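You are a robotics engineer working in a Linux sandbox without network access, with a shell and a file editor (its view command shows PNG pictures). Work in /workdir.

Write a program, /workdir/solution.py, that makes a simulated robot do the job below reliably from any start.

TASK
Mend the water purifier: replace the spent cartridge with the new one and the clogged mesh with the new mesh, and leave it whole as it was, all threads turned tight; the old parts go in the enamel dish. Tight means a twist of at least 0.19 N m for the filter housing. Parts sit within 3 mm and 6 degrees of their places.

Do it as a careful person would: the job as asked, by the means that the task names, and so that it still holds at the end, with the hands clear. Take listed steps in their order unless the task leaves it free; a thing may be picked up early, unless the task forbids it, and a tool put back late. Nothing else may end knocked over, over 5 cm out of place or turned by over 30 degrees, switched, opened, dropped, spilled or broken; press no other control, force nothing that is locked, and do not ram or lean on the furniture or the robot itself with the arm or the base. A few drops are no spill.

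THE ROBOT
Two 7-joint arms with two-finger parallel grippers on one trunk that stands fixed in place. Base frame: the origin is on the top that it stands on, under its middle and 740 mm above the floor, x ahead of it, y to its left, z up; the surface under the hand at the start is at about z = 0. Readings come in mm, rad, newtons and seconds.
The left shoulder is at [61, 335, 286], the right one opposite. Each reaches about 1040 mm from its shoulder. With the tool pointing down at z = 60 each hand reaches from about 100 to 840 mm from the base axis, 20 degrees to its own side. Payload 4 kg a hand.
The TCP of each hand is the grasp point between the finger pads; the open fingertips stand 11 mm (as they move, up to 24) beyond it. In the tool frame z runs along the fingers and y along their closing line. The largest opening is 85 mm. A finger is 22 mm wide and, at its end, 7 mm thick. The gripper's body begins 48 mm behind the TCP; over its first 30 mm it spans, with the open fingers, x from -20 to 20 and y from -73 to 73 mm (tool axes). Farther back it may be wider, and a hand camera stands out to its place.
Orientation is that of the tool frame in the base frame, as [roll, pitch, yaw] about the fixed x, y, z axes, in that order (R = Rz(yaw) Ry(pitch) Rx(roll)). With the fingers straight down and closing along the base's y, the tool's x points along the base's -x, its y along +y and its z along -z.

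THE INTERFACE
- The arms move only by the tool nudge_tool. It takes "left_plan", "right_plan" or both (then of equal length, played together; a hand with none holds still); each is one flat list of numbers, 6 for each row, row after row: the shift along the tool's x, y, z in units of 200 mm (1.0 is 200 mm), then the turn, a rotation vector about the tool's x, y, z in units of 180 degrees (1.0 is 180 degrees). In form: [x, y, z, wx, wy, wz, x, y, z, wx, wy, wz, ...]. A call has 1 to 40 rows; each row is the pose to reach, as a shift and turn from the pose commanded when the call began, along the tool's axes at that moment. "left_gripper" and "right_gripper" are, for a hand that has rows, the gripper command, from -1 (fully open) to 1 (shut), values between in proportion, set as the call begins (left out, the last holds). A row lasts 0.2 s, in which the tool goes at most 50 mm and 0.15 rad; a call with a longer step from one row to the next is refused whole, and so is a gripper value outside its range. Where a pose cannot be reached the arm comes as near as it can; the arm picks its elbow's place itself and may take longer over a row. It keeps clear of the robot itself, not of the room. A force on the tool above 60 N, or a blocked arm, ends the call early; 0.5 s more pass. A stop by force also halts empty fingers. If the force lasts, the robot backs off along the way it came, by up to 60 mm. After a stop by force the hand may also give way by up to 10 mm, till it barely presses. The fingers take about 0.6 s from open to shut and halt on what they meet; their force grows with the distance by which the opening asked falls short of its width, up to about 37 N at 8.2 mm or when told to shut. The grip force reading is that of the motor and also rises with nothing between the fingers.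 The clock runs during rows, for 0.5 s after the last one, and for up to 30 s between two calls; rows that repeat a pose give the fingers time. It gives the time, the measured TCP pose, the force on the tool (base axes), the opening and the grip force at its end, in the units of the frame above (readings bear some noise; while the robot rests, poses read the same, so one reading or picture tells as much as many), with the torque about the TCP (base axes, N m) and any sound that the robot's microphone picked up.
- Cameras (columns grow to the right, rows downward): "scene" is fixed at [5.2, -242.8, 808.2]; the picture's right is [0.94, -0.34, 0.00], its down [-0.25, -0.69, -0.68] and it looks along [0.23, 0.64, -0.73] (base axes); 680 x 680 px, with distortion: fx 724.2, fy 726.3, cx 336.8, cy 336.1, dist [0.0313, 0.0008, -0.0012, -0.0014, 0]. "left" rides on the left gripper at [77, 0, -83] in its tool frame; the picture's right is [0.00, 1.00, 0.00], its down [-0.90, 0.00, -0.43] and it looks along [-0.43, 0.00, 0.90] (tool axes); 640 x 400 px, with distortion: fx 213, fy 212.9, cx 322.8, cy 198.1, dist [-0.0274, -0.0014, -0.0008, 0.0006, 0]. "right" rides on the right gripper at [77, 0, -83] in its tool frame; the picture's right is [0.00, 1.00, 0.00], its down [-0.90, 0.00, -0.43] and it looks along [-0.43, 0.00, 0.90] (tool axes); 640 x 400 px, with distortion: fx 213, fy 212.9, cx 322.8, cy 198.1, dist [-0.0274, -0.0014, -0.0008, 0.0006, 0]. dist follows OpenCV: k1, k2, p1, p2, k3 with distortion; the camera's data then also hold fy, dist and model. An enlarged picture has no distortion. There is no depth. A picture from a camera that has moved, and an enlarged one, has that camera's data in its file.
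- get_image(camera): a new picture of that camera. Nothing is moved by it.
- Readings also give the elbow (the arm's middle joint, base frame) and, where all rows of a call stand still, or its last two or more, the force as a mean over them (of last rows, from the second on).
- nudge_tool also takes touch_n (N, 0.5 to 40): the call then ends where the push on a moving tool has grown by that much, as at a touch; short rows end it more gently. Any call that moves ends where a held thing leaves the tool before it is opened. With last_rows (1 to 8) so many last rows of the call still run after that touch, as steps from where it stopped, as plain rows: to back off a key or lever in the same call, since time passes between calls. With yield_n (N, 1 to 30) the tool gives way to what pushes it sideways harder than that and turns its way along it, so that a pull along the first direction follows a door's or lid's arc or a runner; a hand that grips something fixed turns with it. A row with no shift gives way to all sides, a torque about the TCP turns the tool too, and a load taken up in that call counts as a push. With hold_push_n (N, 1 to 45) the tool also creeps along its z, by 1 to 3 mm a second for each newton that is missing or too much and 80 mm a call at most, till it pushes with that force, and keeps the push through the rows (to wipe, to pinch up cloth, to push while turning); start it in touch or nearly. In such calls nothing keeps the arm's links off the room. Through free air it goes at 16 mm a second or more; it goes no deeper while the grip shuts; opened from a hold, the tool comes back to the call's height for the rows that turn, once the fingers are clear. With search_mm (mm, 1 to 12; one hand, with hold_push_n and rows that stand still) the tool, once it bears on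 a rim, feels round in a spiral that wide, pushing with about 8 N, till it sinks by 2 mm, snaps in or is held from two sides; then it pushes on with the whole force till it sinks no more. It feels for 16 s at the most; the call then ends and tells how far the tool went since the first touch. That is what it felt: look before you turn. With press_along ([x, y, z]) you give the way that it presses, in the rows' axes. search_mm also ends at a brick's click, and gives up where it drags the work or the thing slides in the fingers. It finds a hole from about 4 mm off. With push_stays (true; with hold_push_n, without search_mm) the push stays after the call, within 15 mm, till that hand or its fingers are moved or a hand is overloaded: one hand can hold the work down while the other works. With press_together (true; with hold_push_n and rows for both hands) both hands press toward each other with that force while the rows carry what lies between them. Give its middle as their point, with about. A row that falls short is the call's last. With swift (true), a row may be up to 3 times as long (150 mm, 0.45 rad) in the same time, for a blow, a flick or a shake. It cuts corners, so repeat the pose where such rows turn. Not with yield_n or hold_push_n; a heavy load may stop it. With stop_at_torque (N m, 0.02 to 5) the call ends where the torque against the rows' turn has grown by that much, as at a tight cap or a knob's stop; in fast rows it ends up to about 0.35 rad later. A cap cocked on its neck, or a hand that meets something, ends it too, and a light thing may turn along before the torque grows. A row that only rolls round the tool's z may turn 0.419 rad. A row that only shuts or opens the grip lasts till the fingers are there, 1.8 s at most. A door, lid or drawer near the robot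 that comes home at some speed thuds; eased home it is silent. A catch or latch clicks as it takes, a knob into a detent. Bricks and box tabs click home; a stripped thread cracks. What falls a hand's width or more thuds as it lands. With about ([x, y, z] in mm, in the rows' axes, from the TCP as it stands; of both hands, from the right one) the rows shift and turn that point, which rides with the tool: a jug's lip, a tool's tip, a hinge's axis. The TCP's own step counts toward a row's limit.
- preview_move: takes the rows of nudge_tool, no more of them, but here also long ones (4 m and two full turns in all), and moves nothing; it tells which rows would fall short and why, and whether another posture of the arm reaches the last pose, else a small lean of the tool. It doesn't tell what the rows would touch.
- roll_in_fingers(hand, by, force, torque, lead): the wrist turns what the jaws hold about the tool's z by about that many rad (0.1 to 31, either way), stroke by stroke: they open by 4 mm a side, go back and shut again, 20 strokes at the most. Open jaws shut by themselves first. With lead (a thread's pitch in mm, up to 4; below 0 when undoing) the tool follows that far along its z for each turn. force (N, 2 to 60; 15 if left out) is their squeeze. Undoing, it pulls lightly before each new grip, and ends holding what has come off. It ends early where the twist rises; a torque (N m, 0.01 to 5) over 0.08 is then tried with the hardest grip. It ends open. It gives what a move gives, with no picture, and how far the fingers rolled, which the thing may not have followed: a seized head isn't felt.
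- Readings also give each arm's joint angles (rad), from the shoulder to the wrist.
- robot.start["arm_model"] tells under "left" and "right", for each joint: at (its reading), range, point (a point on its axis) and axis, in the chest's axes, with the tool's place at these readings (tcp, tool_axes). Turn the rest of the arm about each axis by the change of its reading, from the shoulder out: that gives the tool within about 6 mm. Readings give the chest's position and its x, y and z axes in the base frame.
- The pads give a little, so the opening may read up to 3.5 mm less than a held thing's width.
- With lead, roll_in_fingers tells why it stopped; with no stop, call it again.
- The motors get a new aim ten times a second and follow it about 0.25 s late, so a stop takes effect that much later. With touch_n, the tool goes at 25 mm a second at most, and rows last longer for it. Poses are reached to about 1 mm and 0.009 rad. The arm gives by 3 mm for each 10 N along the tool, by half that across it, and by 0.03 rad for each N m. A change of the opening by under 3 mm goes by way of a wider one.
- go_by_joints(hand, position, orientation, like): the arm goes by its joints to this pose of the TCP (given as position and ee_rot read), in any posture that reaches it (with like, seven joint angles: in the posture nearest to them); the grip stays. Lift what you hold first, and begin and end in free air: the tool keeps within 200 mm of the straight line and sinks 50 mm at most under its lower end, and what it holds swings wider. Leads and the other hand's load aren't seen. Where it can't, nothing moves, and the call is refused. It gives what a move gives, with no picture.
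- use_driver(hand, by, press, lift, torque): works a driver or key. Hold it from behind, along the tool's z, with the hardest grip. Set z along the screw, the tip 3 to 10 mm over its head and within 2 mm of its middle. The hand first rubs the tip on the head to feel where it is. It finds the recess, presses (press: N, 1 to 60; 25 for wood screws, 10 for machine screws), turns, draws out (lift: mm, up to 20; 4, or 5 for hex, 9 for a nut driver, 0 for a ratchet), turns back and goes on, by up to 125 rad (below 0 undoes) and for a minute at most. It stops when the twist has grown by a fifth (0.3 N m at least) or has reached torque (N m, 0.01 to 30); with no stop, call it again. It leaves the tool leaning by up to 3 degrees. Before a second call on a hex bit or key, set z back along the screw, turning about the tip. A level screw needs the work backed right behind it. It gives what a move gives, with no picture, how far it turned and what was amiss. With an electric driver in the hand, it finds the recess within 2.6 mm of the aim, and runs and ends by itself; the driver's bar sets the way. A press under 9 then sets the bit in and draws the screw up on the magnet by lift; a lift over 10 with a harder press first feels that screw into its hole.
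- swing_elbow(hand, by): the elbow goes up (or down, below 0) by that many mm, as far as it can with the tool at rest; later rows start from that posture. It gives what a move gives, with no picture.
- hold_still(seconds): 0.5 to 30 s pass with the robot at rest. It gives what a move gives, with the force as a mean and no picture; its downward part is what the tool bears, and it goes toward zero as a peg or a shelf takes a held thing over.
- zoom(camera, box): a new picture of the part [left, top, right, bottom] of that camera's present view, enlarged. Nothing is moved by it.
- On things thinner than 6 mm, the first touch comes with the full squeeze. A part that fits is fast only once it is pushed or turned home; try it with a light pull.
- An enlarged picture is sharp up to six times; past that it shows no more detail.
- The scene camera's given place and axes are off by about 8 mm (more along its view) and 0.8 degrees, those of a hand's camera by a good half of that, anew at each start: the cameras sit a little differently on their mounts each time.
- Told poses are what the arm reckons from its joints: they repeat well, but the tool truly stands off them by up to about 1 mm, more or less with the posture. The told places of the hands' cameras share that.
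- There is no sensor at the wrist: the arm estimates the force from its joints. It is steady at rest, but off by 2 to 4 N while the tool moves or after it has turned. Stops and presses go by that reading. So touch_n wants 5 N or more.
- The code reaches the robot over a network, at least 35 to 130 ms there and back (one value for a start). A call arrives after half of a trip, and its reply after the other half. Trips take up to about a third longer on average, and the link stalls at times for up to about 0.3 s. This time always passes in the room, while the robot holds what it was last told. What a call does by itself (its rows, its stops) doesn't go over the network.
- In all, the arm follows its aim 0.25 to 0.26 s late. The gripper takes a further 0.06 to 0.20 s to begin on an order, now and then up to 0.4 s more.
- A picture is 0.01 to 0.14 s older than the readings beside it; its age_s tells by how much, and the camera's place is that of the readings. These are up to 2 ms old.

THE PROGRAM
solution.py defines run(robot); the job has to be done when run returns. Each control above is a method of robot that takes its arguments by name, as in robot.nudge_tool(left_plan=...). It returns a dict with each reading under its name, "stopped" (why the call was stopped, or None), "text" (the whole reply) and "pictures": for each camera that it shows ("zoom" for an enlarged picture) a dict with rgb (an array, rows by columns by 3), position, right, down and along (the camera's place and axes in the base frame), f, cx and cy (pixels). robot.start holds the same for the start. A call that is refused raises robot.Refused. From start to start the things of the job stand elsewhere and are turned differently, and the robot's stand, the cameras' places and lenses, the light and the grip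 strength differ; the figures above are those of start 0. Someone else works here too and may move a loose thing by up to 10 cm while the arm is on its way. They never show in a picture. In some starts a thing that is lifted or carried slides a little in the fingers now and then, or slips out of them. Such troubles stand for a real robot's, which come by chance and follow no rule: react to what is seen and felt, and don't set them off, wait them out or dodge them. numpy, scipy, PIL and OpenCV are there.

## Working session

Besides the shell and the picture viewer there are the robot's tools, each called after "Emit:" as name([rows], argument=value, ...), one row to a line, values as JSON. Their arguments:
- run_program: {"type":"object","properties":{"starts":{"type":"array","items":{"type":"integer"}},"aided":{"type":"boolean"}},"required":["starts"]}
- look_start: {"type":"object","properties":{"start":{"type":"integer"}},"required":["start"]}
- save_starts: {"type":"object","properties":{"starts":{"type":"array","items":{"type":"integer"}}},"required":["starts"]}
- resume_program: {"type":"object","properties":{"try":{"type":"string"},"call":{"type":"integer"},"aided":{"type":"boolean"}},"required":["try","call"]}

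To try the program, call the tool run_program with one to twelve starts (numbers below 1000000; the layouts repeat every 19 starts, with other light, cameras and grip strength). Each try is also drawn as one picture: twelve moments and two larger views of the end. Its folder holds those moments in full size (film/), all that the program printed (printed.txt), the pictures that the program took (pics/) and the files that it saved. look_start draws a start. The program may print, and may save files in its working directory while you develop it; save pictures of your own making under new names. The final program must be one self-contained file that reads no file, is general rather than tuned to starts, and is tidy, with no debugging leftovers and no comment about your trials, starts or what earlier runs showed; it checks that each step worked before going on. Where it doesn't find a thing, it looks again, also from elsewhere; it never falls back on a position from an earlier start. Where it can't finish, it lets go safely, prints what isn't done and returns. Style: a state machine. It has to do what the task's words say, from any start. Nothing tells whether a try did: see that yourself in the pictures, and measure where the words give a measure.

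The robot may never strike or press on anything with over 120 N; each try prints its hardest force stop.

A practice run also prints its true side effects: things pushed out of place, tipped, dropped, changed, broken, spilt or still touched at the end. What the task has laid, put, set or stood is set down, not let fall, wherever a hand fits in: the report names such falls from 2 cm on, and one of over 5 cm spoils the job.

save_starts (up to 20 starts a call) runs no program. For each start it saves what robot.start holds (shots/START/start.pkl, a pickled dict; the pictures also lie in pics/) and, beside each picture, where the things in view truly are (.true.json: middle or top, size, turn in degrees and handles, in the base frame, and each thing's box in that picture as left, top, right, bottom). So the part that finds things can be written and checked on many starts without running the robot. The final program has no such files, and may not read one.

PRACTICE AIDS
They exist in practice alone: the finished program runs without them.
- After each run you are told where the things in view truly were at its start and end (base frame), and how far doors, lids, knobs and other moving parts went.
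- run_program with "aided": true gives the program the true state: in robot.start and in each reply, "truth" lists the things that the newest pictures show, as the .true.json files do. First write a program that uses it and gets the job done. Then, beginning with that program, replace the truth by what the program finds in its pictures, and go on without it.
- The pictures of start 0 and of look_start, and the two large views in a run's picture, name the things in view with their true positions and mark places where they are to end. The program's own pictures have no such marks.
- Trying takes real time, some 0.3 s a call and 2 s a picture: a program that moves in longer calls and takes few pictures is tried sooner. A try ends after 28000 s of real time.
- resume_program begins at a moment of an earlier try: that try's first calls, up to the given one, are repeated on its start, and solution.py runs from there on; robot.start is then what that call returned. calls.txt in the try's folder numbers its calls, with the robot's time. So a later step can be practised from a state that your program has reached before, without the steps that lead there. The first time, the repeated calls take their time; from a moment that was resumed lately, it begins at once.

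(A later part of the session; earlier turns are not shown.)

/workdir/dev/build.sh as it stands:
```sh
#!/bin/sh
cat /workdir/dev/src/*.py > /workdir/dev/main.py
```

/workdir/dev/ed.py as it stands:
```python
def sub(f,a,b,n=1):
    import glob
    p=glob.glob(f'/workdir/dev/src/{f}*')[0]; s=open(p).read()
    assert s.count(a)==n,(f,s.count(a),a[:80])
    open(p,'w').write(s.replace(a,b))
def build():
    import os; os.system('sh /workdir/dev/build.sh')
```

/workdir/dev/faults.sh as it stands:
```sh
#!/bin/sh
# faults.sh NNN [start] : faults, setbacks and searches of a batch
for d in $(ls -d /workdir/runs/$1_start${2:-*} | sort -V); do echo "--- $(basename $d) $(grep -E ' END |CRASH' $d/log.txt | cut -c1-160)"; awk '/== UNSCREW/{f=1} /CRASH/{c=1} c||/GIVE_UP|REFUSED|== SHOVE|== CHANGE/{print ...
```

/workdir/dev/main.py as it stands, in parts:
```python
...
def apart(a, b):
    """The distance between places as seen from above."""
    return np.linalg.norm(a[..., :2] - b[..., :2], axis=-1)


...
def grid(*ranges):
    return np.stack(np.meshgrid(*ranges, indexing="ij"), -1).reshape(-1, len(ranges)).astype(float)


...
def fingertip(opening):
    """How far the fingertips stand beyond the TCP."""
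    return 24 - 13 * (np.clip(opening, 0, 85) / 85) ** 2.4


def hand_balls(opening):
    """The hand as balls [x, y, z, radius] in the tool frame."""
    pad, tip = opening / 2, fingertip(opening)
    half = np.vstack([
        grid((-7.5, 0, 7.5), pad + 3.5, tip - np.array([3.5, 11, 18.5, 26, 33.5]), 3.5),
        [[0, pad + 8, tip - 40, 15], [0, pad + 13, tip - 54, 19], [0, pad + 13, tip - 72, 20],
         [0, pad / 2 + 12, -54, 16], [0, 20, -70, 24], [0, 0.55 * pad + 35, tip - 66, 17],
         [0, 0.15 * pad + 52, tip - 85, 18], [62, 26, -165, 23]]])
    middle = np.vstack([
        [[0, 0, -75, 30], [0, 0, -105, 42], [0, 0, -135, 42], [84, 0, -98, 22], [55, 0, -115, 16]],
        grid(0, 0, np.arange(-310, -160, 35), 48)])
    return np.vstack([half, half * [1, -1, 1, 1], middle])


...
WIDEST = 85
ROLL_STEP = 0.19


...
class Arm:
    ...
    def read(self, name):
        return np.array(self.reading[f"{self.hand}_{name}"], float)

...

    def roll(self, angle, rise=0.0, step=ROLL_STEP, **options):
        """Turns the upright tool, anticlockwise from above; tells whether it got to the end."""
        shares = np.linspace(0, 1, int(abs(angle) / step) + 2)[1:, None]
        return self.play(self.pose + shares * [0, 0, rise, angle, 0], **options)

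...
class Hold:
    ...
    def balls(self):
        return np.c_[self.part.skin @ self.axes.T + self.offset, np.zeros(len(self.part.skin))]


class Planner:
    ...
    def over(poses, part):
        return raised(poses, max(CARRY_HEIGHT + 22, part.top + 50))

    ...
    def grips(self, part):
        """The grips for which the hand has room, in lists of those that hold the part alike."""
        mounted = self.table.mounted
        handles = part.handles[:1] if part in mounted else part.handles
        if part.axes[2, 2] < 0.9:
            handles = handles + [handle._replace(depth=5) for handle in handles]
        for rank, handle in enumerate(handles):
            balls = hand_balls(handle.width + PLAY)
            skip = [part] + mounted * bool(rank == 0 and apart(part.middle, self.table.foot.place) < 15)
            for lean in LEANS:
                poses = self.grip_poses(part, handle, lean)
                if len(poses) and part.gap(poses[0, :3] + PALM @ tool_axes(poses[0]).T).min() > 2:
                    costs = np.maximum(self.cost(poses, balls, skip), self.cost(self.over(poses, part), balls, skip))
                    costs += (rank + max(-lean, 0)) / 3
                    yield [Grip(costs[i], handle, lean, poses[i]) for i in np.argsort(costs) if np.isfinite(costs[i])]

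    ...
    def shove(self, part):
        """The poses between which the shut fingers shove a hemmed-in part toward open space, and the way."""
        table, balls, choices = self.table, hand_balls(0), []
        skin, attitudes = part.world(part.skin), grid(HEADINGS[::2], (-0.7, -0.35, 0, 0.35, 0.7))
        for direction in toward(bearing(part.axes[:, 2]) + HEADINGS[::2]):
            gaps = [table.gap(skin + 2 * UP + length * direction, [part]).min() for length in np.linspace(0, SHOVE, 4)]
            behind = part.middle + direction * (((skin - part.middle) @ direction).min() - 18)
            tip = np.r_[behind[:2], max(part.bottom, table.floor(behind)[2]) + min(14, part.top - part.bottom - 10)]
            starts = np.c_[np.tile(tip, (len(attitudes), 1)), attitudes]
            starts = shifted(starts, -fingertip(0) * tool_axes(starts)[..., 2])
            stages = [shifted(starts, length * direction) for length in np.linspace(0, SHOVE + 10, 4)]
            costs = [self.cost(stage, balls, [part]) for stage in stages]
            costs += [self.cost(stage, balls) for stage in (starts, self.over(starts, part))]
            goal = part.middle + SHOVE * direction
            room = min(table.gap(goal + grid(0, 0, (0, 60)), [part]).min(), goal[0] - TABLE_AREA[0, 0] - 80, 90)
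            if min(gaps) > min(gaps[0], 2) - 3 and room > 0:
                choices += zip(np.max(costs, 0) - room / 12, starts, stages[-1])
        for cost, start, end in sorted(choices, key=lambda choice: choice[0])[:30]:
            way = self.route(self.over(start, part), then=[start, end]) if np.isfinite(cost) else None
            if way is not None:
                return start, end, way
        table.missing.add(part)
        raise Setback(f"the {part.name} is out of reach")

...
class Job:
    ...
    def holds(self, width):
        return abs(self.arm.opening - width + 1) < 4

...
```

```bash
cd /workdir/dev; sh faults.sh 023 '*' 26 120
```

```text
--- 023_start133   764 END ['the spent cartridge is not in the dish', 'the new cartridge is not fitted', 'the new mesh is not fitted', 'the retainer is not fitted', 'the filter 
308 SHIFT enamel dish [6.5,84,0.0]
311 SB the arm fell short
386 s67 4 v059 q[0.91,0.69] 4s enamel dish [291,385,0.0] yaw88.1 err[0.4,0.5,0.0] tilt0 yaw-92
433 DROP spent cartridge at [207,377,239]
458 s95 4 v074 q[0.64,0.74] 11s spent cartridge [204,386,18] err[0.6,0.7,-0.1] tilt90
458 == SHOVE spent cartridge (after call 286, real 690s cpu 80s 305MB)
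519 s107 4 v079 q[0.65,0.76] 7s spent cartridge [203,445,18] err[0.4,1.2,-0.1] tilt90
519 == SHOVE spent cartridge (after call 314, real 753s cpu 89s 305MB)
574 s117 4 v084 q[0.68,0.84] 6s spent cartridge [201,489,18] err[0.4,1.5,-0.1] tilt90
574 == SHOVE spent cartridge (after call 357, real 814s cpu 96s 305MB)
628 s127 4 v089 q[0.70,0.80] 4s spent cartridge [200,534,18] err[0.9,1.3,-0.1] tilt90
628 == SHOVE spent cartridge (after call 382, real 862s cpu 102s 305MB)
671 s137 4 v094 q[0.65,0.73] 3s spent cartridge [200,594,18] err[1.3,3.1,-0.1] tilt90
671 == SHOVE spent cartridge (after call 405, real 896s cpu 106s 305MB)
671 SB the spent cartridge is out of reach
702 s147 4 v098 q[0.62,0.69] 4s spent cartridge [200,594,18] err[1.3,3.3,-0.1] tilt90
702 == SHOVE spent cartridge (after call 435, real 929s cpu 111s 305MB)
725 SB the arm fell short
729 SB the arm fell short
732 SB the arm fell short
736 SB the arm fell short
739 SB the arm fell short
742 SB the arm fell short
746 SB the arm fell short
748 SB the arm fell short
752 SB the arm fell short
--- 023_start136  1157 END []
272 DROP retainer off at [222,230,189]
293 s38 4 v033 q[0.64,0.75] 7s retainer [214,228,30] err[-2.2,1.2,0.0] tilt0
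450 SHIFT new cartridge [29,-49,0.0]
455 SB things have been moved
473 s100 2 v068 q[0.68,0.69] 4s new cartridge [101,-178,0.0] err[-0.8,1.6,-0.5] tilt0
521 SHIFT new mesh [31,-11,0.0]
528 SB things have been moved
547 s130 4 v086 q[0.49,0.58] 3s new mesh [307,48,0.0] err[-0.2,1.2,0.0] tilt0
630 DROP retainer on at [209,251,188]
652 s162 4 v106 q[0.76,0.55] 7s retainer [138,280,18] err[-2.1,1.8,0.0] tilt180
736 s180 4 v119 q[0.58,0.90] 5s retainer [390,97,21] err[-0.6,1.5,0.3] tilt123
805 s201 4 v132 q[0.72,0.70] 5s retainer [372,116,0.0] err[-1.2,1.4,0.0] tilt0
--- 023_start138  1126 END []
335 SHIFT purifier [10,19,0.0]
339 SB things have been moved
353 s68 4 v053 q[0.67,0.69] 5s purifier [157,130,0.0] yaw-94.8 err[1.3,-1.8,0.0] tilt0 yaw-94
420 DROP new cartridge at [140,-126,240]
435 s100 3 v070 q[0.72,0.75] 8s new cartridge [250,-67,22] err[0.7,-1.5,-0.1] tilt90
504 s126 4 v083 q[0.71,0.77] 7s new cartridge [173,-91,22] err[0.3,-2.0,-0.1] tilt90
527 SB things have been moved
544 s143 3 v089 q[0.66,0.88] 3s purifier [157,131,0.0] yaw-95.0 err[1.3,-1.0,0.0] tilt0 yaw-94
668 SHIFT purifier [-23,29,0.0]
673 SB things have been moved
694 s200 4 v123 q[0.71,0.75] 7s purifier [157,130,-0.0] yaw-94.7 err[1.4,-1.6,0.0] tilt0 yaw-94
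788 DROP filter housing on at [235,140,258]
814 s240 4 v151 q[0.87,0.87] 5s filter housing [253,116,30] err[0.1,-1.6,0.1] tilt90
1044 #646 nudge_tool REFUSED row 1 steps farther than a row can; nothing moved
--- 023_start141  1365 END []
114 SHIFT purifier [-18,12,0.0]
118 SB things have been moved
136 s17 4 v022 q[0.78,0.78] 30s purifier [216,74,0.0] yaw-79.6 err[0.6,-0.7,0.0] tilt0 yaw-80
336 DROP clogged mesh at [229,107,230]
357 s65 4 v051 q[0.67,0.82] 6s clogged mesh [368,173,21] err[-0.8,-0.5,-0.1] tilt90
395 SB the clogged mesh has slipped out
414 s83 4 v059 q[0.57,0.83] 10s clogged mesh [321,281,20] err[-0.5,-1.0,-0.4] tilt90
414 s91 4 v059 q[0.67,0.68] 3s enamel dish [191,244,0.0] yaw161.8 err[-0.1,-0.9,0.0] tilt0 yaw-18
414 s92 4 v059 q[0.65,0.70] 7s filter housing [75,134,30] err[-0.9,-1.3,0.1] tilt90
414 == SHOVE clogged mesh (after call 249, real 648s cpu 96s 306MB)
467 s95 4 v064 q[0.66,0.91] 8s clogged mesh [351,328,21] err[-0.5,-1.7,-0.1] tilt90
535 s113 4 v077 q[0.73,0.67] 7s clogged mesh [223,275,25] err[-0.2,-1.0,-0.1] tilt90
646 DROP new mesh at [189,-16,228]
664 s164 4 v106 q[0.77,0.47] 6s new mesh [4.1,-184,21] err[-1.0,-1.5,-0.1] tilt90
751 SB things have been moved
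769 s191 4 v123 q[0.51,0.47] 3s new mesh [470,-316,0.0] err[1.1,-0.3,0.0] tilt0
916 s245 4 v158 q[0.86,0.85] 6s filter housing [340,207,30] err[-0.6,-0.9,0.1] tilt90
1010 SHIFT purifier [-25,-21,0.0]
1065 SB the filter housing does not go down
1083 s287 4 v188 q[0.65,0.31] 7s purifier [217,76,0.0] yaw-79.8 err[0.4,-0.2,0.0] tilt0 yaw-79
--- 023_start142  1028 END []
246 DROP filter housing off at [207,178,259]
265 s18 4 v024 q[0.82,0.80] 6s filter housing [212,193,30] err[0.4,0.3,0.1] tilt90
330 SHIFT enamel dish [5.1,36,0.0]
339 SB things have been moved
358 s55 4 v046 q[0.83,0.76] 2s enamel dish [414,214,0.0] yaw25.3 err[-0.4,-0.1,0.0] tilt0 yaw-154
358 s64 4 v046 q[0.49,0.42] 11s purifier [205,116,0.0] yaw-150.6 err[0.2,-1.0,0.0] tilt0 yaw-150
480 SHIFT new mesh [-31,43,0.0]
486 SB things have been moved
507 s121 4 v081 q[0.50,0.37] 17s new mesh [112,-168,4.0] err[0.9,0.3,0.0] tilt0
644 DROP filter housing on at [263,271,214]
662 s164 4 v111 q[0.84,0.86] 9s filter housing [273,219,30] err[-0.4,0.5,0.1] tilt90
662 == SHOVE filter housing (after call 405, real 935s cpu 145s 335MB)
706 s173 4 v116 q[0.81,0.84] 8s filter housing [294,172,30] err[-0.2,0.4,0.1] tilt90
740 SB something is in the way down
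--- 023_start143   937 END []
348 DROP spent cartridge at [232,236,240]
368 s66 4 v054 q[0.63,0.88] 14s spent cartridge [224,286,22] err[-1.6,-0.1,-0.1] tilt90
425 SHIFT new mesh [16,-34,0.0]
431 SB things have been moved
446 s100 4 v072 q[0.49,0.34] 19s new mesh [226,-92,4.0] err[-0.8,-0.0,0.0] tilt0
537 DROP retainer on at [132,114,188]
552 s131 4 v091 q[0.60,0.53] 8s retainer [150,105,30] err[0.4,0.7,0.0] tilt0
622 SHIFT purifier [14,4.6,0.0]
681 SB the filter housing does not go down
695 s182 4 v122 q[0.58,0.30] 5s purifier [199,138,0.0] yaw-89.5 err[0.4,-0.0,0.0] tilt0 yaw-89
--- 023_start144  1116 END []
129 SHIFT purifier [1.8,33,0.0]
134 SB things have been moved
158 s19 4 v022 q[0.78,0.78] 7s purifier [314,134,0.0] yaw-118.2 err[0.4,-0.2,-0.0] tilt0 yaw-118
368 DROP clogged mesh at [370,268,229]
389 s77 4 v051 q[0.73,0.78] 12s clogged mesh [470,247,25] err[-0.1,-0.8,-0.1] tilt90
451 SHIFT new cartridge [-22,25,0.0]
457 SB things have been moved
473 s112 4 v068 q[0.65,0.79] 9s new cartridge [231,-69,4.0] err[-1.0,0.3,-0.5] tilt0
598 DROP retainer on at [345,111,191]
619 s164 4 v098 q[0.62,0.86] 7s retainer [350,88,44] err[-1.9,3.0,-2.8] tilt180
619 == SHOVE retainer (after call 369, real 897s cpu 125s 349MB)
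666 s174 4 v103 q[0.83,0.86] 11s retainer [365,36,18] err[-0.7,0.3,0.0] tilt180
757 s202 4 v116 q[0.70,0.65] 5s retainer [54,158,21] err[-0.4,0.3,0.3] tilt123
845 s212 4 v129 q[0.70,0.68] 5s retainer [263,329,0.0] err[-1.3,-0.7,0.0] tilt0
--- 023_start145  1016 END []
123 SHIFT purifier [32,-20,0.0]
127 SB things have been moved
145 s18 4 v022 q[0.81,0.81] 7s purifier [260,59,0.0] yaw-151.4 err[-0.2,0.6,0.0] tilt0 yaw-151
377 DROP spent cartridge at [274,63,240]
396 s79 4 v061 q[0.58,0.81] 8s spent cartridge [340,69,18] err[-0.2,1.1,-0.1] tilt90
396 s90 4 v061 q[0.74,0.85] 5s retainer [411,34,0.0] err[-1.0,2.1,0.0] tilt0
471 s109 4 v074 q[0.68,0.90] 7s spent cartridge [451,218,22] err[-1.9,1.6,-0.1] tilt90
503 DROP new cartridge at [120,-36,240]
522 s127 4 v082 q[0.74,0.61] 6s new cartridge [126,40,18] err[-1.7,2.6,-0.1] tilt90
669 SB the purifier is not where it was
686 s187 4 v117 q[0.74,0.70] 8s purifier [260,59,0.0] yaw-151.1 err[-0.9,0.5,0.0] tilt0 yaw-151
726 SHIFT retainer [6.5,54,0.0]
735 SB things have been moved
750 s205 4 v132 q[0.74,0.76] 6s retainer [411,33,0.0] err[-0.6,1.9,0.0] tilt0
```

```bash
cd /workdir/runs; ls 022_start133 | head -20; grep -E "DROP (spent|clogged)" 0{18,19,22}_*/log.txt | cut -c1-120; cat 022_start140/printed.txt | cut -c1-200 | head -30; sed -n '/DROP clogged mesh/,/== SHOVE/p' 023_start141/log.txt | cut -c1-200 | grep -A32 "== FETCH"
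```

```text
calls.txt
film
film.png
log.txt
main_used.py
pics
printed.txt
snap
solution.py
018_start107/log.txt:  353 !! DROP spent cartridge
019_start104/log.txt:  354 !! DROP spent cartridge
019_start106/log.txt:  331 !! DROP clogged mesh
019_start107/log.txt:  346 !! DROP spent cartridge
019_start108/log.txt:  278 !! DROP clogged mesh
019_start109/log.txt:  356 !! DROP spent cartridge
019_start111/log.txt:  289 !! DROP clogged mesh
022_start133/log.txt:  491 !! DROP spent cartridge at [208.0,377.9,239.8]
022_start135/log.txt:  386 !! DROP spent cartridge at [195.8,219.7,240.1]
022_start137/log.txt:  358 !! DROP spent cartridge at [217.2,85.2,240.3]
022_start139/log.txt:  353 !! DROP spent cartridge at [184.4,164.9,240.3]
UNSCREW: things have been moved
SET_DOWN: things have been moved
CARRY: the held thing left the tool
SET_DOWN: things have been moved
CARRY: the held thing left the tool
The housing took a twist of 0.50 N m.
The purifier is mended.
                                                                                                                                                                                                        
  357 == FETCH clogged mesh (after call 217, real 559s cpu 78s 303MB)
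  357 PLAN grip h71 dinf lean1.5 cost3.8 [297.10,179.11,26.05,6.21,-0.07]
  368   #219 nudge {plan:4} [297.4,177.9,179.8] h-0.075 l-0.068 F[0.6,0.0,-0.6] Tz0.06 w56.6 g0 q3 0.03 
  368   #220 nudge {plan:1,gripper:-0.44} [297.4,178.0,179.8] h-0.075 l-0.070 F[1.0,0.4,-0.5] Tz0.05 w60.8 g0 q3 0.03 
  368 s73 refresh v052 q0.74 d[1.0,0.5,0.0] enamel dish [286.0,290.9,0.0] yaw92.5 err[-0.0,-1.1,-0.0] tilt0 yaw-88
  368 s74 refresh v052 q0.85 d[-0.3,-0.2,0.0] blue tray [307.2,-151.5,0.0] yaw90.3 err[1.2,0.5,-1.0] tilt0 yaw-89
  368 s75 refresh v052 q0.53 d[0.1,0.5,0.0] new mesh [147.0,-117.5,0.0] ax[0.000,0.000,1.000] err[-1.0,0.5,0.0] tilt0
  368 s76 refresh v052 q0.73 d[0.5,0.2,0.0] retainer [360.9,113.2,0.4] ax[0.000,0.000,1.000] err[-0.1,0.2,0.4] tilt0
  368 s77 refresh v052 q0.64 d[0.2,0.0,0.0] clogged mesh [368.4,173.7,21.9] ax[-0.997,0.080,0.000] err[-0.4,-0.1,-0.1] tilt90
  368 s78 measure v053 q0.68 d[-0.3,0.7,0.3] clogged mesh [368.1,173.1,22.1] ax[-0.997,0.075,0.003] err[-0.8,-0.9,0.2] tilt90
  370   #223 nudge {plan:3} [296.4,178.8,179.7] h-0.075 l-0.070 F[0.8,0.1,0.1] Tz0.0 w60.8 g0 q3 0.03 
  376   #224 nudge {plan:26,touch_n:7} [297.0,179.1,74.1] h-0.075 l-0.069 F[-0.7,-0.6,0.4] Tz0.12 w60.8 g0 q3 0.03 
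  376 s79 refresh v054 q0.74 d[-0.1,-1.0,0.0] enamel dish [285.9,289.9,0.0] yaw92.4 err[-0.1,-2.1,-0.0] tilt0 yaw-88
  376 s80 refresh v054 q0.64 d[-0.0,-0.3,0.0] retainer [360.8,112.9,0.4] ax[0.000,0.000,1.000] err[-0.2,-0.1,0.4] tilt0
  376 s81 refresh v054 q0.72 d[0.3,-0.1,0.0] clogged mesh [368.4,173.0,22.1] ax[-0.997,0.083,0.003] err[-0.4,-0.7,0.2] tilt90
  380   #226 nudge {plan:13,touch_n:7} [297.3,178.7,28.4] h-0.074 l-0.066 F[0.3,0.2,0.6] Tz-0.04 w60.8 g0 q3 0.03 
  381   #227 nudge {plan:3} [296.8,178.2,26.4] h-0.075 l-0.070 F[0.4,0.1,0.8] Tz-0.05 w60.8 g0 q3 0.04 
  386   #228 nudge {plan:1,gripper:1.0} [297.4,178.4,26.4] h-0.073 l-0.066 F[0.2,-0.1,1.2] Tz0.08 w46.4 g26 q3 0.03 
  390   #229 nudge {plan:16} [296.7,179.4,181.7] h-0.072 l-0.068 F[-0.4,-0.1,-2.7] Tz-0.13 w46.7 g25 q3 0.04 
  390 == CARRY clogged mesh (after call 229, real 592s cpu 80s 303MB)
  390 s82 measure_hold v055 q0.64 d[0.5,2.2,1.2] clogged mesh [368.8,171.9,178.1] ax[-0.997,0.078,-0.016] err[-0.1,0.0,0.4] tilt90
  390 PLAN deliver finalTrue tilt-1.57 cost1.2 [282.63,282.51,30.68,1.57,-0.05]
  395   #232 nudge {plan:14} [293.7,219.8,187.0] h1.530 l-0.061 F[12.6,1.6,-1.3] Tz-1.17 w51.7 g25 q3 -0.39 
  395 !! SETBACK the clogged mesh has slipped out
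  395 == RECOVER clogged mesh (after call 232, real 599s cpu 81s 303MB)
  396   #233 hold_ {seconds:1} [293.6,219.7,186.9] h1.533 l-0.061 F[12.6,1.1,-1.3] Tz-1.11 w51.7 g26 q3 -0.39 
  398   #234 nudge {plan:1,gripper:-0.5} [283.2,221.0,186.5] h1.572 l-0.059 F[1.1,0.2,-0.5] Tz-0.15 w63.8 g0 q3 -0.41 {'heard': 'thud'}
  399   #235 nudge {plan:3} [293.2,220.1,207.6] h1.532 l-0.063 F[-0.1,0.8,-0.3] Tz-0.23 w63.8 g0 q3 -0.39 
  399 == SURVEY clogged mesh (after call 235, real 605s cpu 81s 303MB)
  402   #237 nudge {plan:9} [247.0,142.6,270.4] h2.494 l0.006 F[1.4,3.0,0.0] Tz-0.35 w63.8 g0 q3 -0.66 
  404   #238 go_by {} [247.3,142.6,270.0] h2.494 l0.004 F[2.8,2.1,0.2] Tz-0.44 w63.8 g0 q3 -0.01 
  407   #241 nudge {plan:10} [170.2,225.5,270.2] h1.379 l0.003 F[1.4,1.3,0.5] Tz-0.17 w63.8 g0 q3 0.23 
  409   #244 nudge {plan:7} [407.1,202.3,269.9] h0.991 l0.002 F[0.7,1.1,-0.9] Tz-0.13 w63.8 g0 q3 0.31 
--
  414 == FETCH clogged mesh (after call 249, real 648s cpu 96s 306MB)
  414 PLAN no grip
  414 == SHOVE clogged mesh (after call 249, real 648s cpu 96s 306MB)
```

```bash
cd /workdir/dev; python snap.py 023_start141 v052 v054 v055 v056
```

```text
(no output)
```

View /workdir/view/a.png

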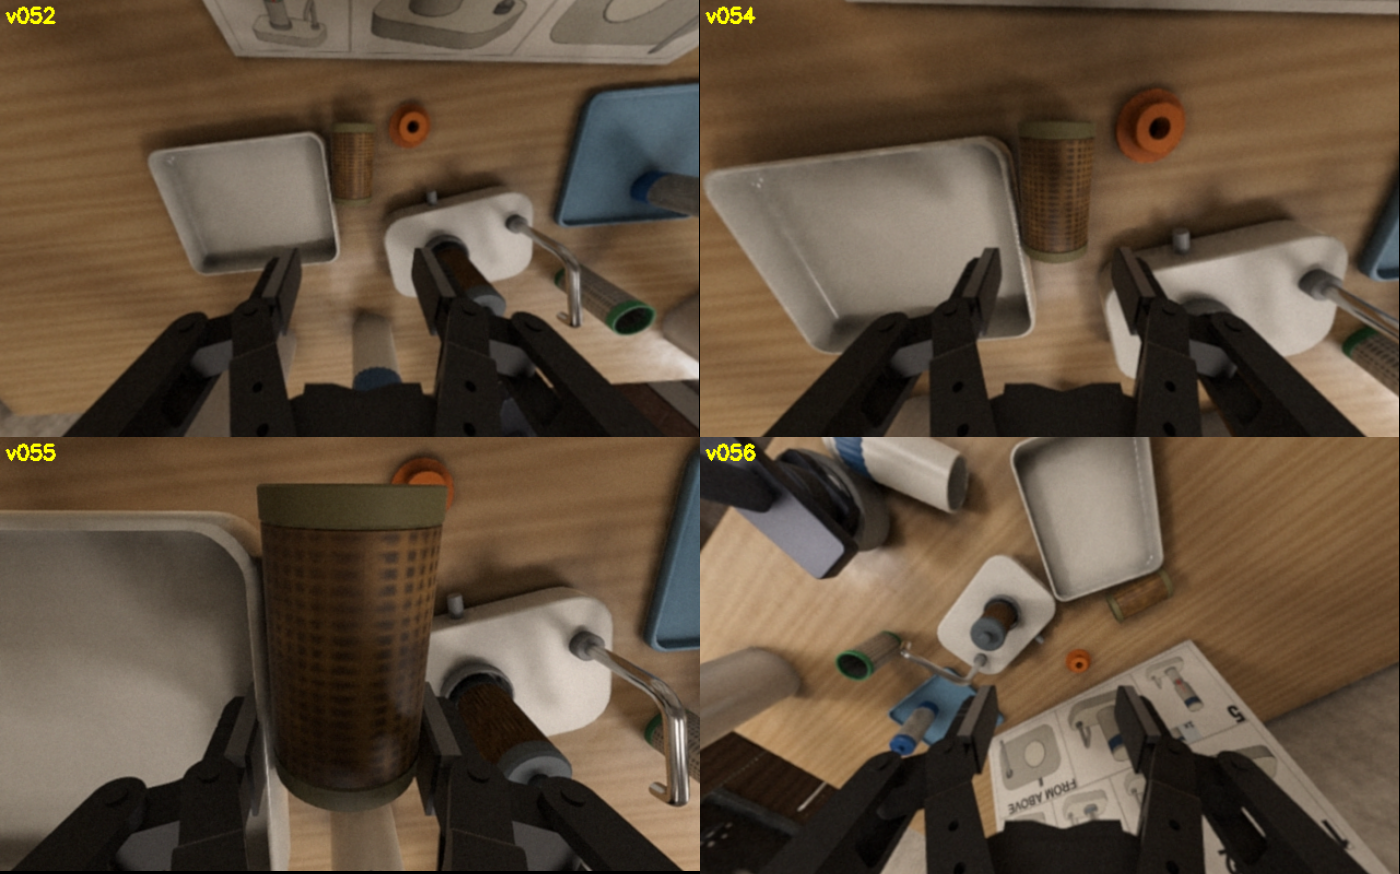

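```bash
cd /workdir/runs; grep -B9 -A8 REFUSED 023_start138/log.txt | cut -c1-230; grep -h "gripper:1.0" 02[123]*/log.txt | sed -E 's/.* w([0-9.]+) .*/\1/' | awk '{printf "%.0f\n",$1}' | sort -n | uniq -c | tr '\n' ';'; echo; for s in 136 138 141 142 143 144 145; do grep -h twist 023_start$s/printed.txt; done
```

```text
 1031   #637 nudge {plan:1,gripper:-0.81} [156.8,132.6,131.7] h-0.585 l-0.000 F[3.2,-0.1,4.6] Tz0.2 w77.1 g0 q3 0.74 
 1036   #638 nudge {plan:21} [158.1,130.7,131.0] h-2.970 l0.005 F[-0.4,-0.4,2.2] Tz0.17 w77.1 g0 q3 -0.31 
 1037   #639 nudge {plan:3} [157.7,129.1,130.2] h-2.972 l-0.000 F[0.1,-0.6,4.0] Tz0.06 w77.5 g0 q3 -0.32 
 1038   #640 nudge {plan:3} [156.8,129.9,130.5] h-2.972 l-0.000 F[0.6,-1.1,3.2] Tz0.07 w77.5 g0 q3 -0.32 
 1039   #641 nudge {plan:3} [157.9,131.3,130.2] h-2.972 l-0.007 F[0.9,-0.8,2.7] Tz0.12 w77.5 g0 q3 -0.32 
 1040   #642 nudge {plan:1,gripper:1.0} [157.6,132.7,130.8] h-2.971 l-0.005 F[1.8,0.4,2.7] Tz0.17 w60.0 g35 q3 -0.32 
 1041   #643 nudge {plan:1} [157.6,132.7,130.8] h-2.971 l-0.005 F[2.0,0.0,8.2] Tz0.17 w60.0 g36 q3 -0.32 
 1042   #644 nudge {plan:3,stop_at_torque:0.6} [157.6,132.6,130.7] h3.140 l-0.005 F[-2.5,1.9,4.9] Tz-0.02 w60.0 g35 q3 -0.28 
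 1044   #645 nudge {plan:1,gripper:-0.81} [157.6,132.6,130.6] h3.140 l-0.005 F[-2.1,0.8,0.0] Tz-0.12 w77.1 g0 q3 -0.28 
 1044 #646 nudge_tool REFUSED row 1 steps farther than a row can; nothing moved
 1044 == RECOVER filter housing (after call 646, real 1329s cpu 166s 313MB)
 1046   #647 hold_ {seconds:1} [157.6,132.7,130.7] h3.140 l-0.005 F[-1.8,1.1,0.3] Tz-0.12 w77.1 g0 q3 -0.28 
 1046   #648 nudge {plan:1,gripper:-1.0} [157.6,130.7,127.2] h3.140 l-0.005 F[-2.2,2.3,-1.3] Tz0.1 w85.1 g0 q3 -0.28 
 1048   #649 nudge {plan:6} [157.3,132.5,208.3] h3.140 l-0.005 F[-0.7,-0.2,-1.5] Tz-0.05 w85.1 g0 q3 -0.32 
 1048 == TIGHTEN filter housing (after call 649, real 1331s cpu 166s 313MB)
 1049   #650 nudge {plan:1,gripper:-0.81} [157.3,132.5,208.3] h3.140 l-0.005 F[-0.5,-0.4,-2.2] Tz-0.05 w77.1 g0 q3 -0.32 
 1050   #652 nudge {plan:3} [158.0,130.1,204.3] h-2.971 l-0.002 F[-2.9,2.2,-1.4] Tz-0.03 w77.1 g0 q3 -0.36 
 1050 s287 refresh v176 q0.87 d[-0.4,1.1,0.0] purifier [157.1,131.2,0.0] yaw-94.6 err[1.0,-2.0,-0.0] tilt0 yaw-94 | filter housing err[0.1,-1.8,-0.6] tilt0
     39 0;     20 27;     39 28;     26 37;     44 38;      1 43;     63 44;      1 45;      1 46;    525 60;
The housing took a twist of 0.52 N m.
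The housing took a twist of 0.76 N m.
The housing took a twist of 0.57 N m.
The housing took a twist of 0.54 N m.
The housing took a twist of 0.65 N m.
The housing took a twist of 0.70 N m.
The housing took a twist of 0.57 N m.
```

```bash
cd /workdir/runs; grep -B8 -A8 "725 !! SETBACK" 023_start133/log.txt | cut -c1-330; grep "purifier \[" 023_start145/log.txt | awk '{print $1,$3,$8,$11}' | awk '$4!=p{print; p=$4}'; grep -B6 -A3 "in the way down" 023_start142/log.txt | cut -c1-200
```

```text
  702 PLAN no grip
  702 == SHOVE spent cartridge (after call 435, real 929s cpu 111s 305MB)
  710   #437 nudge {plan:13} [218.1,551.5,179.4] h1.571 l-0.703 F[-0.5,1.2,-1.0] Tz0.0 w85.1 g0 q3 -0.36 
  712   #438 nudge {plan:1,gripper:1.0} [217.6,551.2,179.5] h1.571 l-0.698 F[-0.3,0.1,-0.9] Tz0.22 w0.0 g20 q3 -0.36 
  713   #439 nudge {plan:3} [216.7,552.2,179.4] h1.571 l-0.698 F[0.1,0.3,-1.3] Tz0.24 w0.0 g19 q3 -0.36 
  719   #440 nudge {plan:27,touch_n:7} [216.3,552.1,67.8] h1.572 l-0.705 F[-0.7,0.0,0.9] Tz-0.1 w0.0 g20 q3 -0.34 
  721   #442 nudge {plan:10,touch_n:7} [216.0,552.0,34.7] h1.572 l-0.705 F[1.0,0.1,-2.0] Tz0.19 w0.0 g19 q3 -0.34 
  725   #443 nudge {plan:19,touch_n:7} [160.7,575.9,31.9] h1.571 l-0.698 F[-0.3,-0.7,-0.8] Tz-0.23 w0.0 g20 q3 -0.29 {'right hand out of reach, approached as far as the arm can': 'row 17 (row 17: the arm would meet the other arm; short by 4.0 mm and 0.0 rad)'}
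  725 !! SETBACK the arm fell short
  725 == RECOVER spent cartridge (after call 443, real 944s cpu 111s 305MB)
  727   #444 hold_ {seconds:1} [160.8,575.9,32.1] h1.570 l-0.698 F[-0.7,-0.8,-0.7] Tz-0.21 w0.0 g19 q3 -0.29 
  728   #445 nudge {plan:1,gripper:-0.34} [159.6,575.7,32.4] h1.571 l-0.698 F[-1.0,-1.3,-0.7] Tz-0.21 w57.1 g0 q3 -0.29 
  729   #446 nudge {plan:10} [159.7,575.6,32.3] h1.569 l-0.698 F[-0.7,-1.3,-0.6] Tz-0.2 w57.1 g0 q3 -0.29 {'right hand out of reach, approached as far as the arm can': 'row 1 (row 1: the arm would meet the other arm; short by 22.0 mm and 0.0 rad)'}
  729 !! SETBACK the arm fell short
  729 == RECOVER spent cartridge (after call 446, real 946s cpu 111s 305MB)
  730   #447 hold_ {seconds:1} [159.7,575.6,32.2] h1.569 l-0.698 F[-1.0,-1.2,-0.4] Tz-0.21 w57.1 g0 q3 -0.29 
  732   #448 nudge {plan:1,gripper:-0.63} [159.8,575.6,32.2] h1.569 l-0.698 F[-0.7,-1.4,-0.5] Tz-0.22 w69.3 g0 q3 -0.29 
40 SEARCH q[0.36,0.70] [261.2,59.7,0.0]
91 SEARCH q[0.83,0.80] [260.2,59.4,0.0]
123 refresh [260.8,59.0,0.0] tilt0
123 SHIFT  
127 refresh [293.7,38.4,0.0] tilt0
145 SEARCH q[0.81,0.81] [260.1,59.3,0.0]
145 refresh [260.1,59.3,0.0] tilt0
686 SEARCH q[0.74,0.70] [260.4,59.3,0.0]
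696 measure_purifier [260.6,59.1,0.0] tilt0
  733 s190 refresh v119 q0.64 d[0.6,0.6,0.0] spent cartridge [450.2,231.6,2.9] ax[0.000,0.000,1.000] err[1.2,0.6,-1.6] tilt0
  733 s191 refresh v119 q0.53 d[0.4,0.3,0.0] clogged mesh [379.4,198.8,2.0] ax[0.000,0.000,1.000] err[1.4,1.8,-2.0] tilt0
  737   #437 nudge {plan:15,touch_n:7} [335.5,80.3,35.8] h1.960 l-0.562 F[1.1,-2.3,4.7] Tz-0.06 w78.3 g2 q3 -0.16 
  738   #438 nudge {plan:1} [335.5,79.9,36.4] h1.962 l-0.560 F[-0.1,-2.4,1.7] Tz0.03 w77.7 g1 q3 -0.15 
  739   #439 nudge {plan:3,touch_n:7} [336.1,80.7,35.3] h1.960 l-0.562 F[0.8,-1.2,4.7] Tz-0.18 w78.3 g2 q3 -0.16 
  740   #440 nudge {plan:1} [336.7,80.5,36.0] h1.961 l-0.560 F[-1.0,-1.2,1.7] Tz-0.13 w77.7 g0 q3 -0.15 
  740 !! SETBACK something is in the way down
  740 == RECOVER filter housing (after call 440, real 997s cpu 160s 335MB)
  741   #441 hold_ {seconds:1} [336.7,80.5,36.0] h1.961 l-0.560 F[-0.8,-1.3,1.7] Tz-0.13 w77.7 g1 q3 -0.15 
  742   #442 nudge {plan:1,gripper:-1.0} [336.9,80.7,35.0] h1.961 l-0.557 F[-0.1,0.6,-0.1] Tz-0.03 w85.3 g0 q3 -0.13 
```

```bash
cd /workdir/dev; grep "gripper:1.0" ../runs/0{18,19,20,21,22,23}*/log.txt | sed -E 's/.*start([0-9]+).* w([0-9.]+) .*/\2/' | sort -n | uniq -c | tr '\n' ';' | tr -s ' '; cat > /tmp/m.py <<'EOF'
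from ed import *
sub('c_','ROLL_STEP = 0.19\n','')
sub('c_','step=ROLL_STEP','step=0.14')
sub('d_','''            balls = hand_balls(handle.width + PLAY)
            skip''','''            balls = np.vstack([hand_balls(handle.width + PLAY), finger_balls(handle.width)])
            skip''')
sub('a_','''def hand_balls(opening):
    """The hand as balls [x, y, z, radius] in the tool frame."""
    pad, tip = opening / 2, fingertip(opening)
    half = np.vstack([
        grid((-7.5, 0, 7.5), pad + 3.5, tip - np.array([3.5, 11, 18.5, 26, 33.5]), 3.5),
        [[0, pad + 8, tip - 40, 15], [0, pad + 13, tip - 54, 19], [0, pad + 13, tip - 72, 20],
         [0, pad / 2 + 12, -54, 16], [0, 20, -70, 24], [0, 0.55 * pad + 35, tip - 66, 17],
         [0, 0.15 * pad + 52, tip - 85, 18], [62, 26, -165, 23]]])
''','''def finger_balls(opening):
    """The ends of the fingers as balls [x, y, z, radius] in the tool frame."""
    middle = opening / 2 + 3.5
    return grid((-7.5, 0, 7.5), (-middle, middle), fingertip(opening) - np.arange(3.5, 34, 7.5), 3.5)


def hand_balls(opening):
    """The whole hand as such balls."""
    pad, tip = opening / 2, fingertip(opening)
    half = np.array([
        [0, pad + 8, tip - 40, 15], [0, pad + 13, tip - 54, 19], [0, pad + 13, tip - 72, 20],
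        [0, pad / 2 + 12, -54, 16], [0, 20, -70, 24], [0, 0.55 * pad + 35, tip - 66, 17],
        [0, 0.15 * pad + 52, tip - 85, 18], [62, 26, -165, 23]])
''')
sub('a_','return np.vstack([half, half * [1, -1, 1, 1], middle])','return np.vstack([finger_balls(opening), half, half * [1, -1, 1, 1], middle])')
sub('e_','return abs(self.arm.opening - width + 1) < 4','return width - 4.5 < self.arm.opening < width + 2')
sub('d_','''                choices += zip(np.max(costs, 0) - room / 12, starts, stages[-1])''','''                overreach = max(apart(goal, self.arm.shoulder) - 520, 0)
                choices += zip(np.max(costs, 0) + (overreach - room) / 12, starts, stages[-1])''')
sub('d_','then=[start, end])','then=[start, end, self.over(end, part)])')
build()
EOF
python - < /tmp/m.py; (OMP_NUM_THREADS=1 timeout 560 python t4.py fall 0 60 > /tmp/a.txt 2>&1 & OMP_NUM_THREADS=1 timeout 560 python t4.py fall 60 120 > /tmp/b.txt 2>&1; wait); cat /tmp/a.txt /tmp/b.txt | grep -E '!!|Counter|Error' | cut -c1-250; cat /tmp/a.txt /tmp/b.txt | wc -l;  cat /tmp/a.txt /tmp/b.txt | grep -c SHOVE
```

```text
 69 0.0; 1 26.8; 1 26.9; 5 27.1; 10 27.2; 5 27.3; 4 27.4; 11 27.5; 11 27.6; 5 27.7; 2 27.8; 5 27.9; 9 28.0; 13 28.1; 1 28.2; 4 37.1; 23 37.2; 10 37.4; 11 37.5; 31 37.6; 16 37.7; 3 37.8; 2 38.1; 1 43.2; 1 43.3; 1 43.5; 1 43.6; 1 43.7; 7 43.9; 26 44.0; 15 44.1; 1 44.2; 4 44.3; 20 44.4; 14 44.5; 1 44.6; 1 46.4; 34 59.5; 42 59.6; 29 59.7; 23 59.8; 36 59.9; 142 60.0; 83 60.1; 7 60.2; 64 60.3; 96 60.4; 137 60.5;14 5s FALL retainer [ 110. -142.   16.] t2.1 gap 100 | SHOVE [-65.   5.] l0.35 | SHOVE [ -5. -65.] l0.7 | SHOVE [62. 20.] l0.7 | SHOVE [-58.  30.] l0.7 | SHOVE [ 42. -50.] l0.35 | SHOVE [-42.  50.] l0.7 | SHOVE [ 42. -50.] l0.35 | !!loop
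37 4s FALL retainer [136. 270.  16.] t2.1 gap 29 | !!the retainer is out of reach
54 2s FALL clogged mesh [160.  51.  52.] t1.6 gap 22 | !!the clogged mesh is out of reach
Counter({'ok': 57, 'bad': 3})
97 9s FALL retainer [300. 141.  16.] t2.1 gap 31 | SHOVE [50. 41.] l-0.35 | SHOVE [-50. -41.] l-0.35 | SHOVE [50. 41.] l-0.35 | SHOVE [-50. -41.] l-0.35 | SHOVE [50. 41.] l-0.35 | SHOVE [-50. -41.] l-0.35 | SHOVE [50. 41.] l-0.35 | !!loop
114 3s FALL retainer [119.  53.  16.] t2.1 gap 29 | !!the retainer is out of reach
Counter({'ok': 58, 'bad': 2})
122
11
```

```bash
cd /workdir/dev; awk 'length>120{print FILENAME": "FNR": "length}' src/*.py; cat > /tmp/m.py <<'EOF'
import ast,collections,re
s=open('main.py').read(); t=ast.parse(s)
words=collections.Counter(re.findall(r'[A-Za-z_]\w*',s))
for n in ast.walk(t):
    if isinstance(n,(ast.FunctionDef,ast.ClassDef)) and words[n.name]<2: print('unused def',n.name)
    if isinstance(n,ast.Attribute) and isinstance(n.ctx,ast.Store):
        if not any(isinstance(m,ast.Attribute) and m.attr==n.attr and isinstance(m.ctx,ast.Load) for m in ast.walk(t)): print('unused attr',n.attr)
    if isinstance(n,(ast.FunctionDef,ast.Module)):
        st={m.id for m in ast.walk(n) if isinstance(m,ast.Name) and isinstance(m.ctx,ast.Store)}|({a.arg for a in n.args.args} if isinstance(n,ast.FunctionDef) else set())
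        ld={m.id for m in ast.walk(n) if isinstance(m,ast.Name) and isinstance(m.ctx,ast.Load)}
        if st-ld-{'_'}: print('unused',getattr(n,'name','module'),st-ld-{'_'})
EOF
python - < /tmp/m.py; awk 'length>120' main.py
```

```text
src/b_vision.py: 350: 121
src/b_vision.py: 354: 122
src/d_room.py: 119: 121
src/d_room.py: 135: 122
src/d_room.py: 136: 121
src/d_room.py: 301: 121
src/d_room.py: 302: 123
src/d_room.py: 337: 122
src/d_room.py: 394: 124
src/e_job.py: 373: 126
unused module {'END', 'INSPECT', 'TIGHTEN', 'FETCH', 'RECOVER', 'SURVEY', 'UNSCREW', 'CARRY', 'PREPARE', 'CALIBRATE', 'SET_DOWN', 'GIVE_UP', 'CHOOSE'}
unused def prepare
unused def choose
unused def survey
unused def unscrew
unused def fetch
unused def set_down
unused def tighten
unused tighten {'table'}
unused def inspect
unused def give_up
            results.append(rate(fit(Body(things, first.middle), views, screens, (8 + size / 50,) * 2 + (0, 0, 0, turn))))
                results.append(rate(fit(Body(things, first.middle, axes), views, screens, (9, 9, 9, 0.2, 0.2, 0)) - 0.08))
                    group, views, self.screens(), self.options(first, reach, fallen), fallen and isinstance(first, Part))
            good = [view for view in views if view.grain(first.middle) < 2 and Outline(view, group, screens).share > 0.55]
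            if good and fit(body, good, screens, (3, 3, 0, 0, 0, 0.03)) < (ENOUGH_EDGES if first in self.loose else 0.5):
            cost = apart(spots, table.foot.place) / 300 + np.maximum(1 - table.gap(spots + 90 * UP, [part]) / 110, 0) * 3
            poses = np.c_[spots + (part.handle.height + 10) * UP, bearing(spots - self.arm.shoulder), np.zeros(len(spots))]
                cost = place_costs[which.astype(int)] + np.max(costs, 0) + (abs(tilt) / 3 if final else 4 + 2 * abs(tilt))
            way = self.route(self.over(start, part), then=[start, end, self.over(end, part)]) if np.isfinite(cost) else None
            max(apart(thing.world(thing.high), corner) / 2, apart(thing.place, place)) > 8 for thing, corner, place in before)
```

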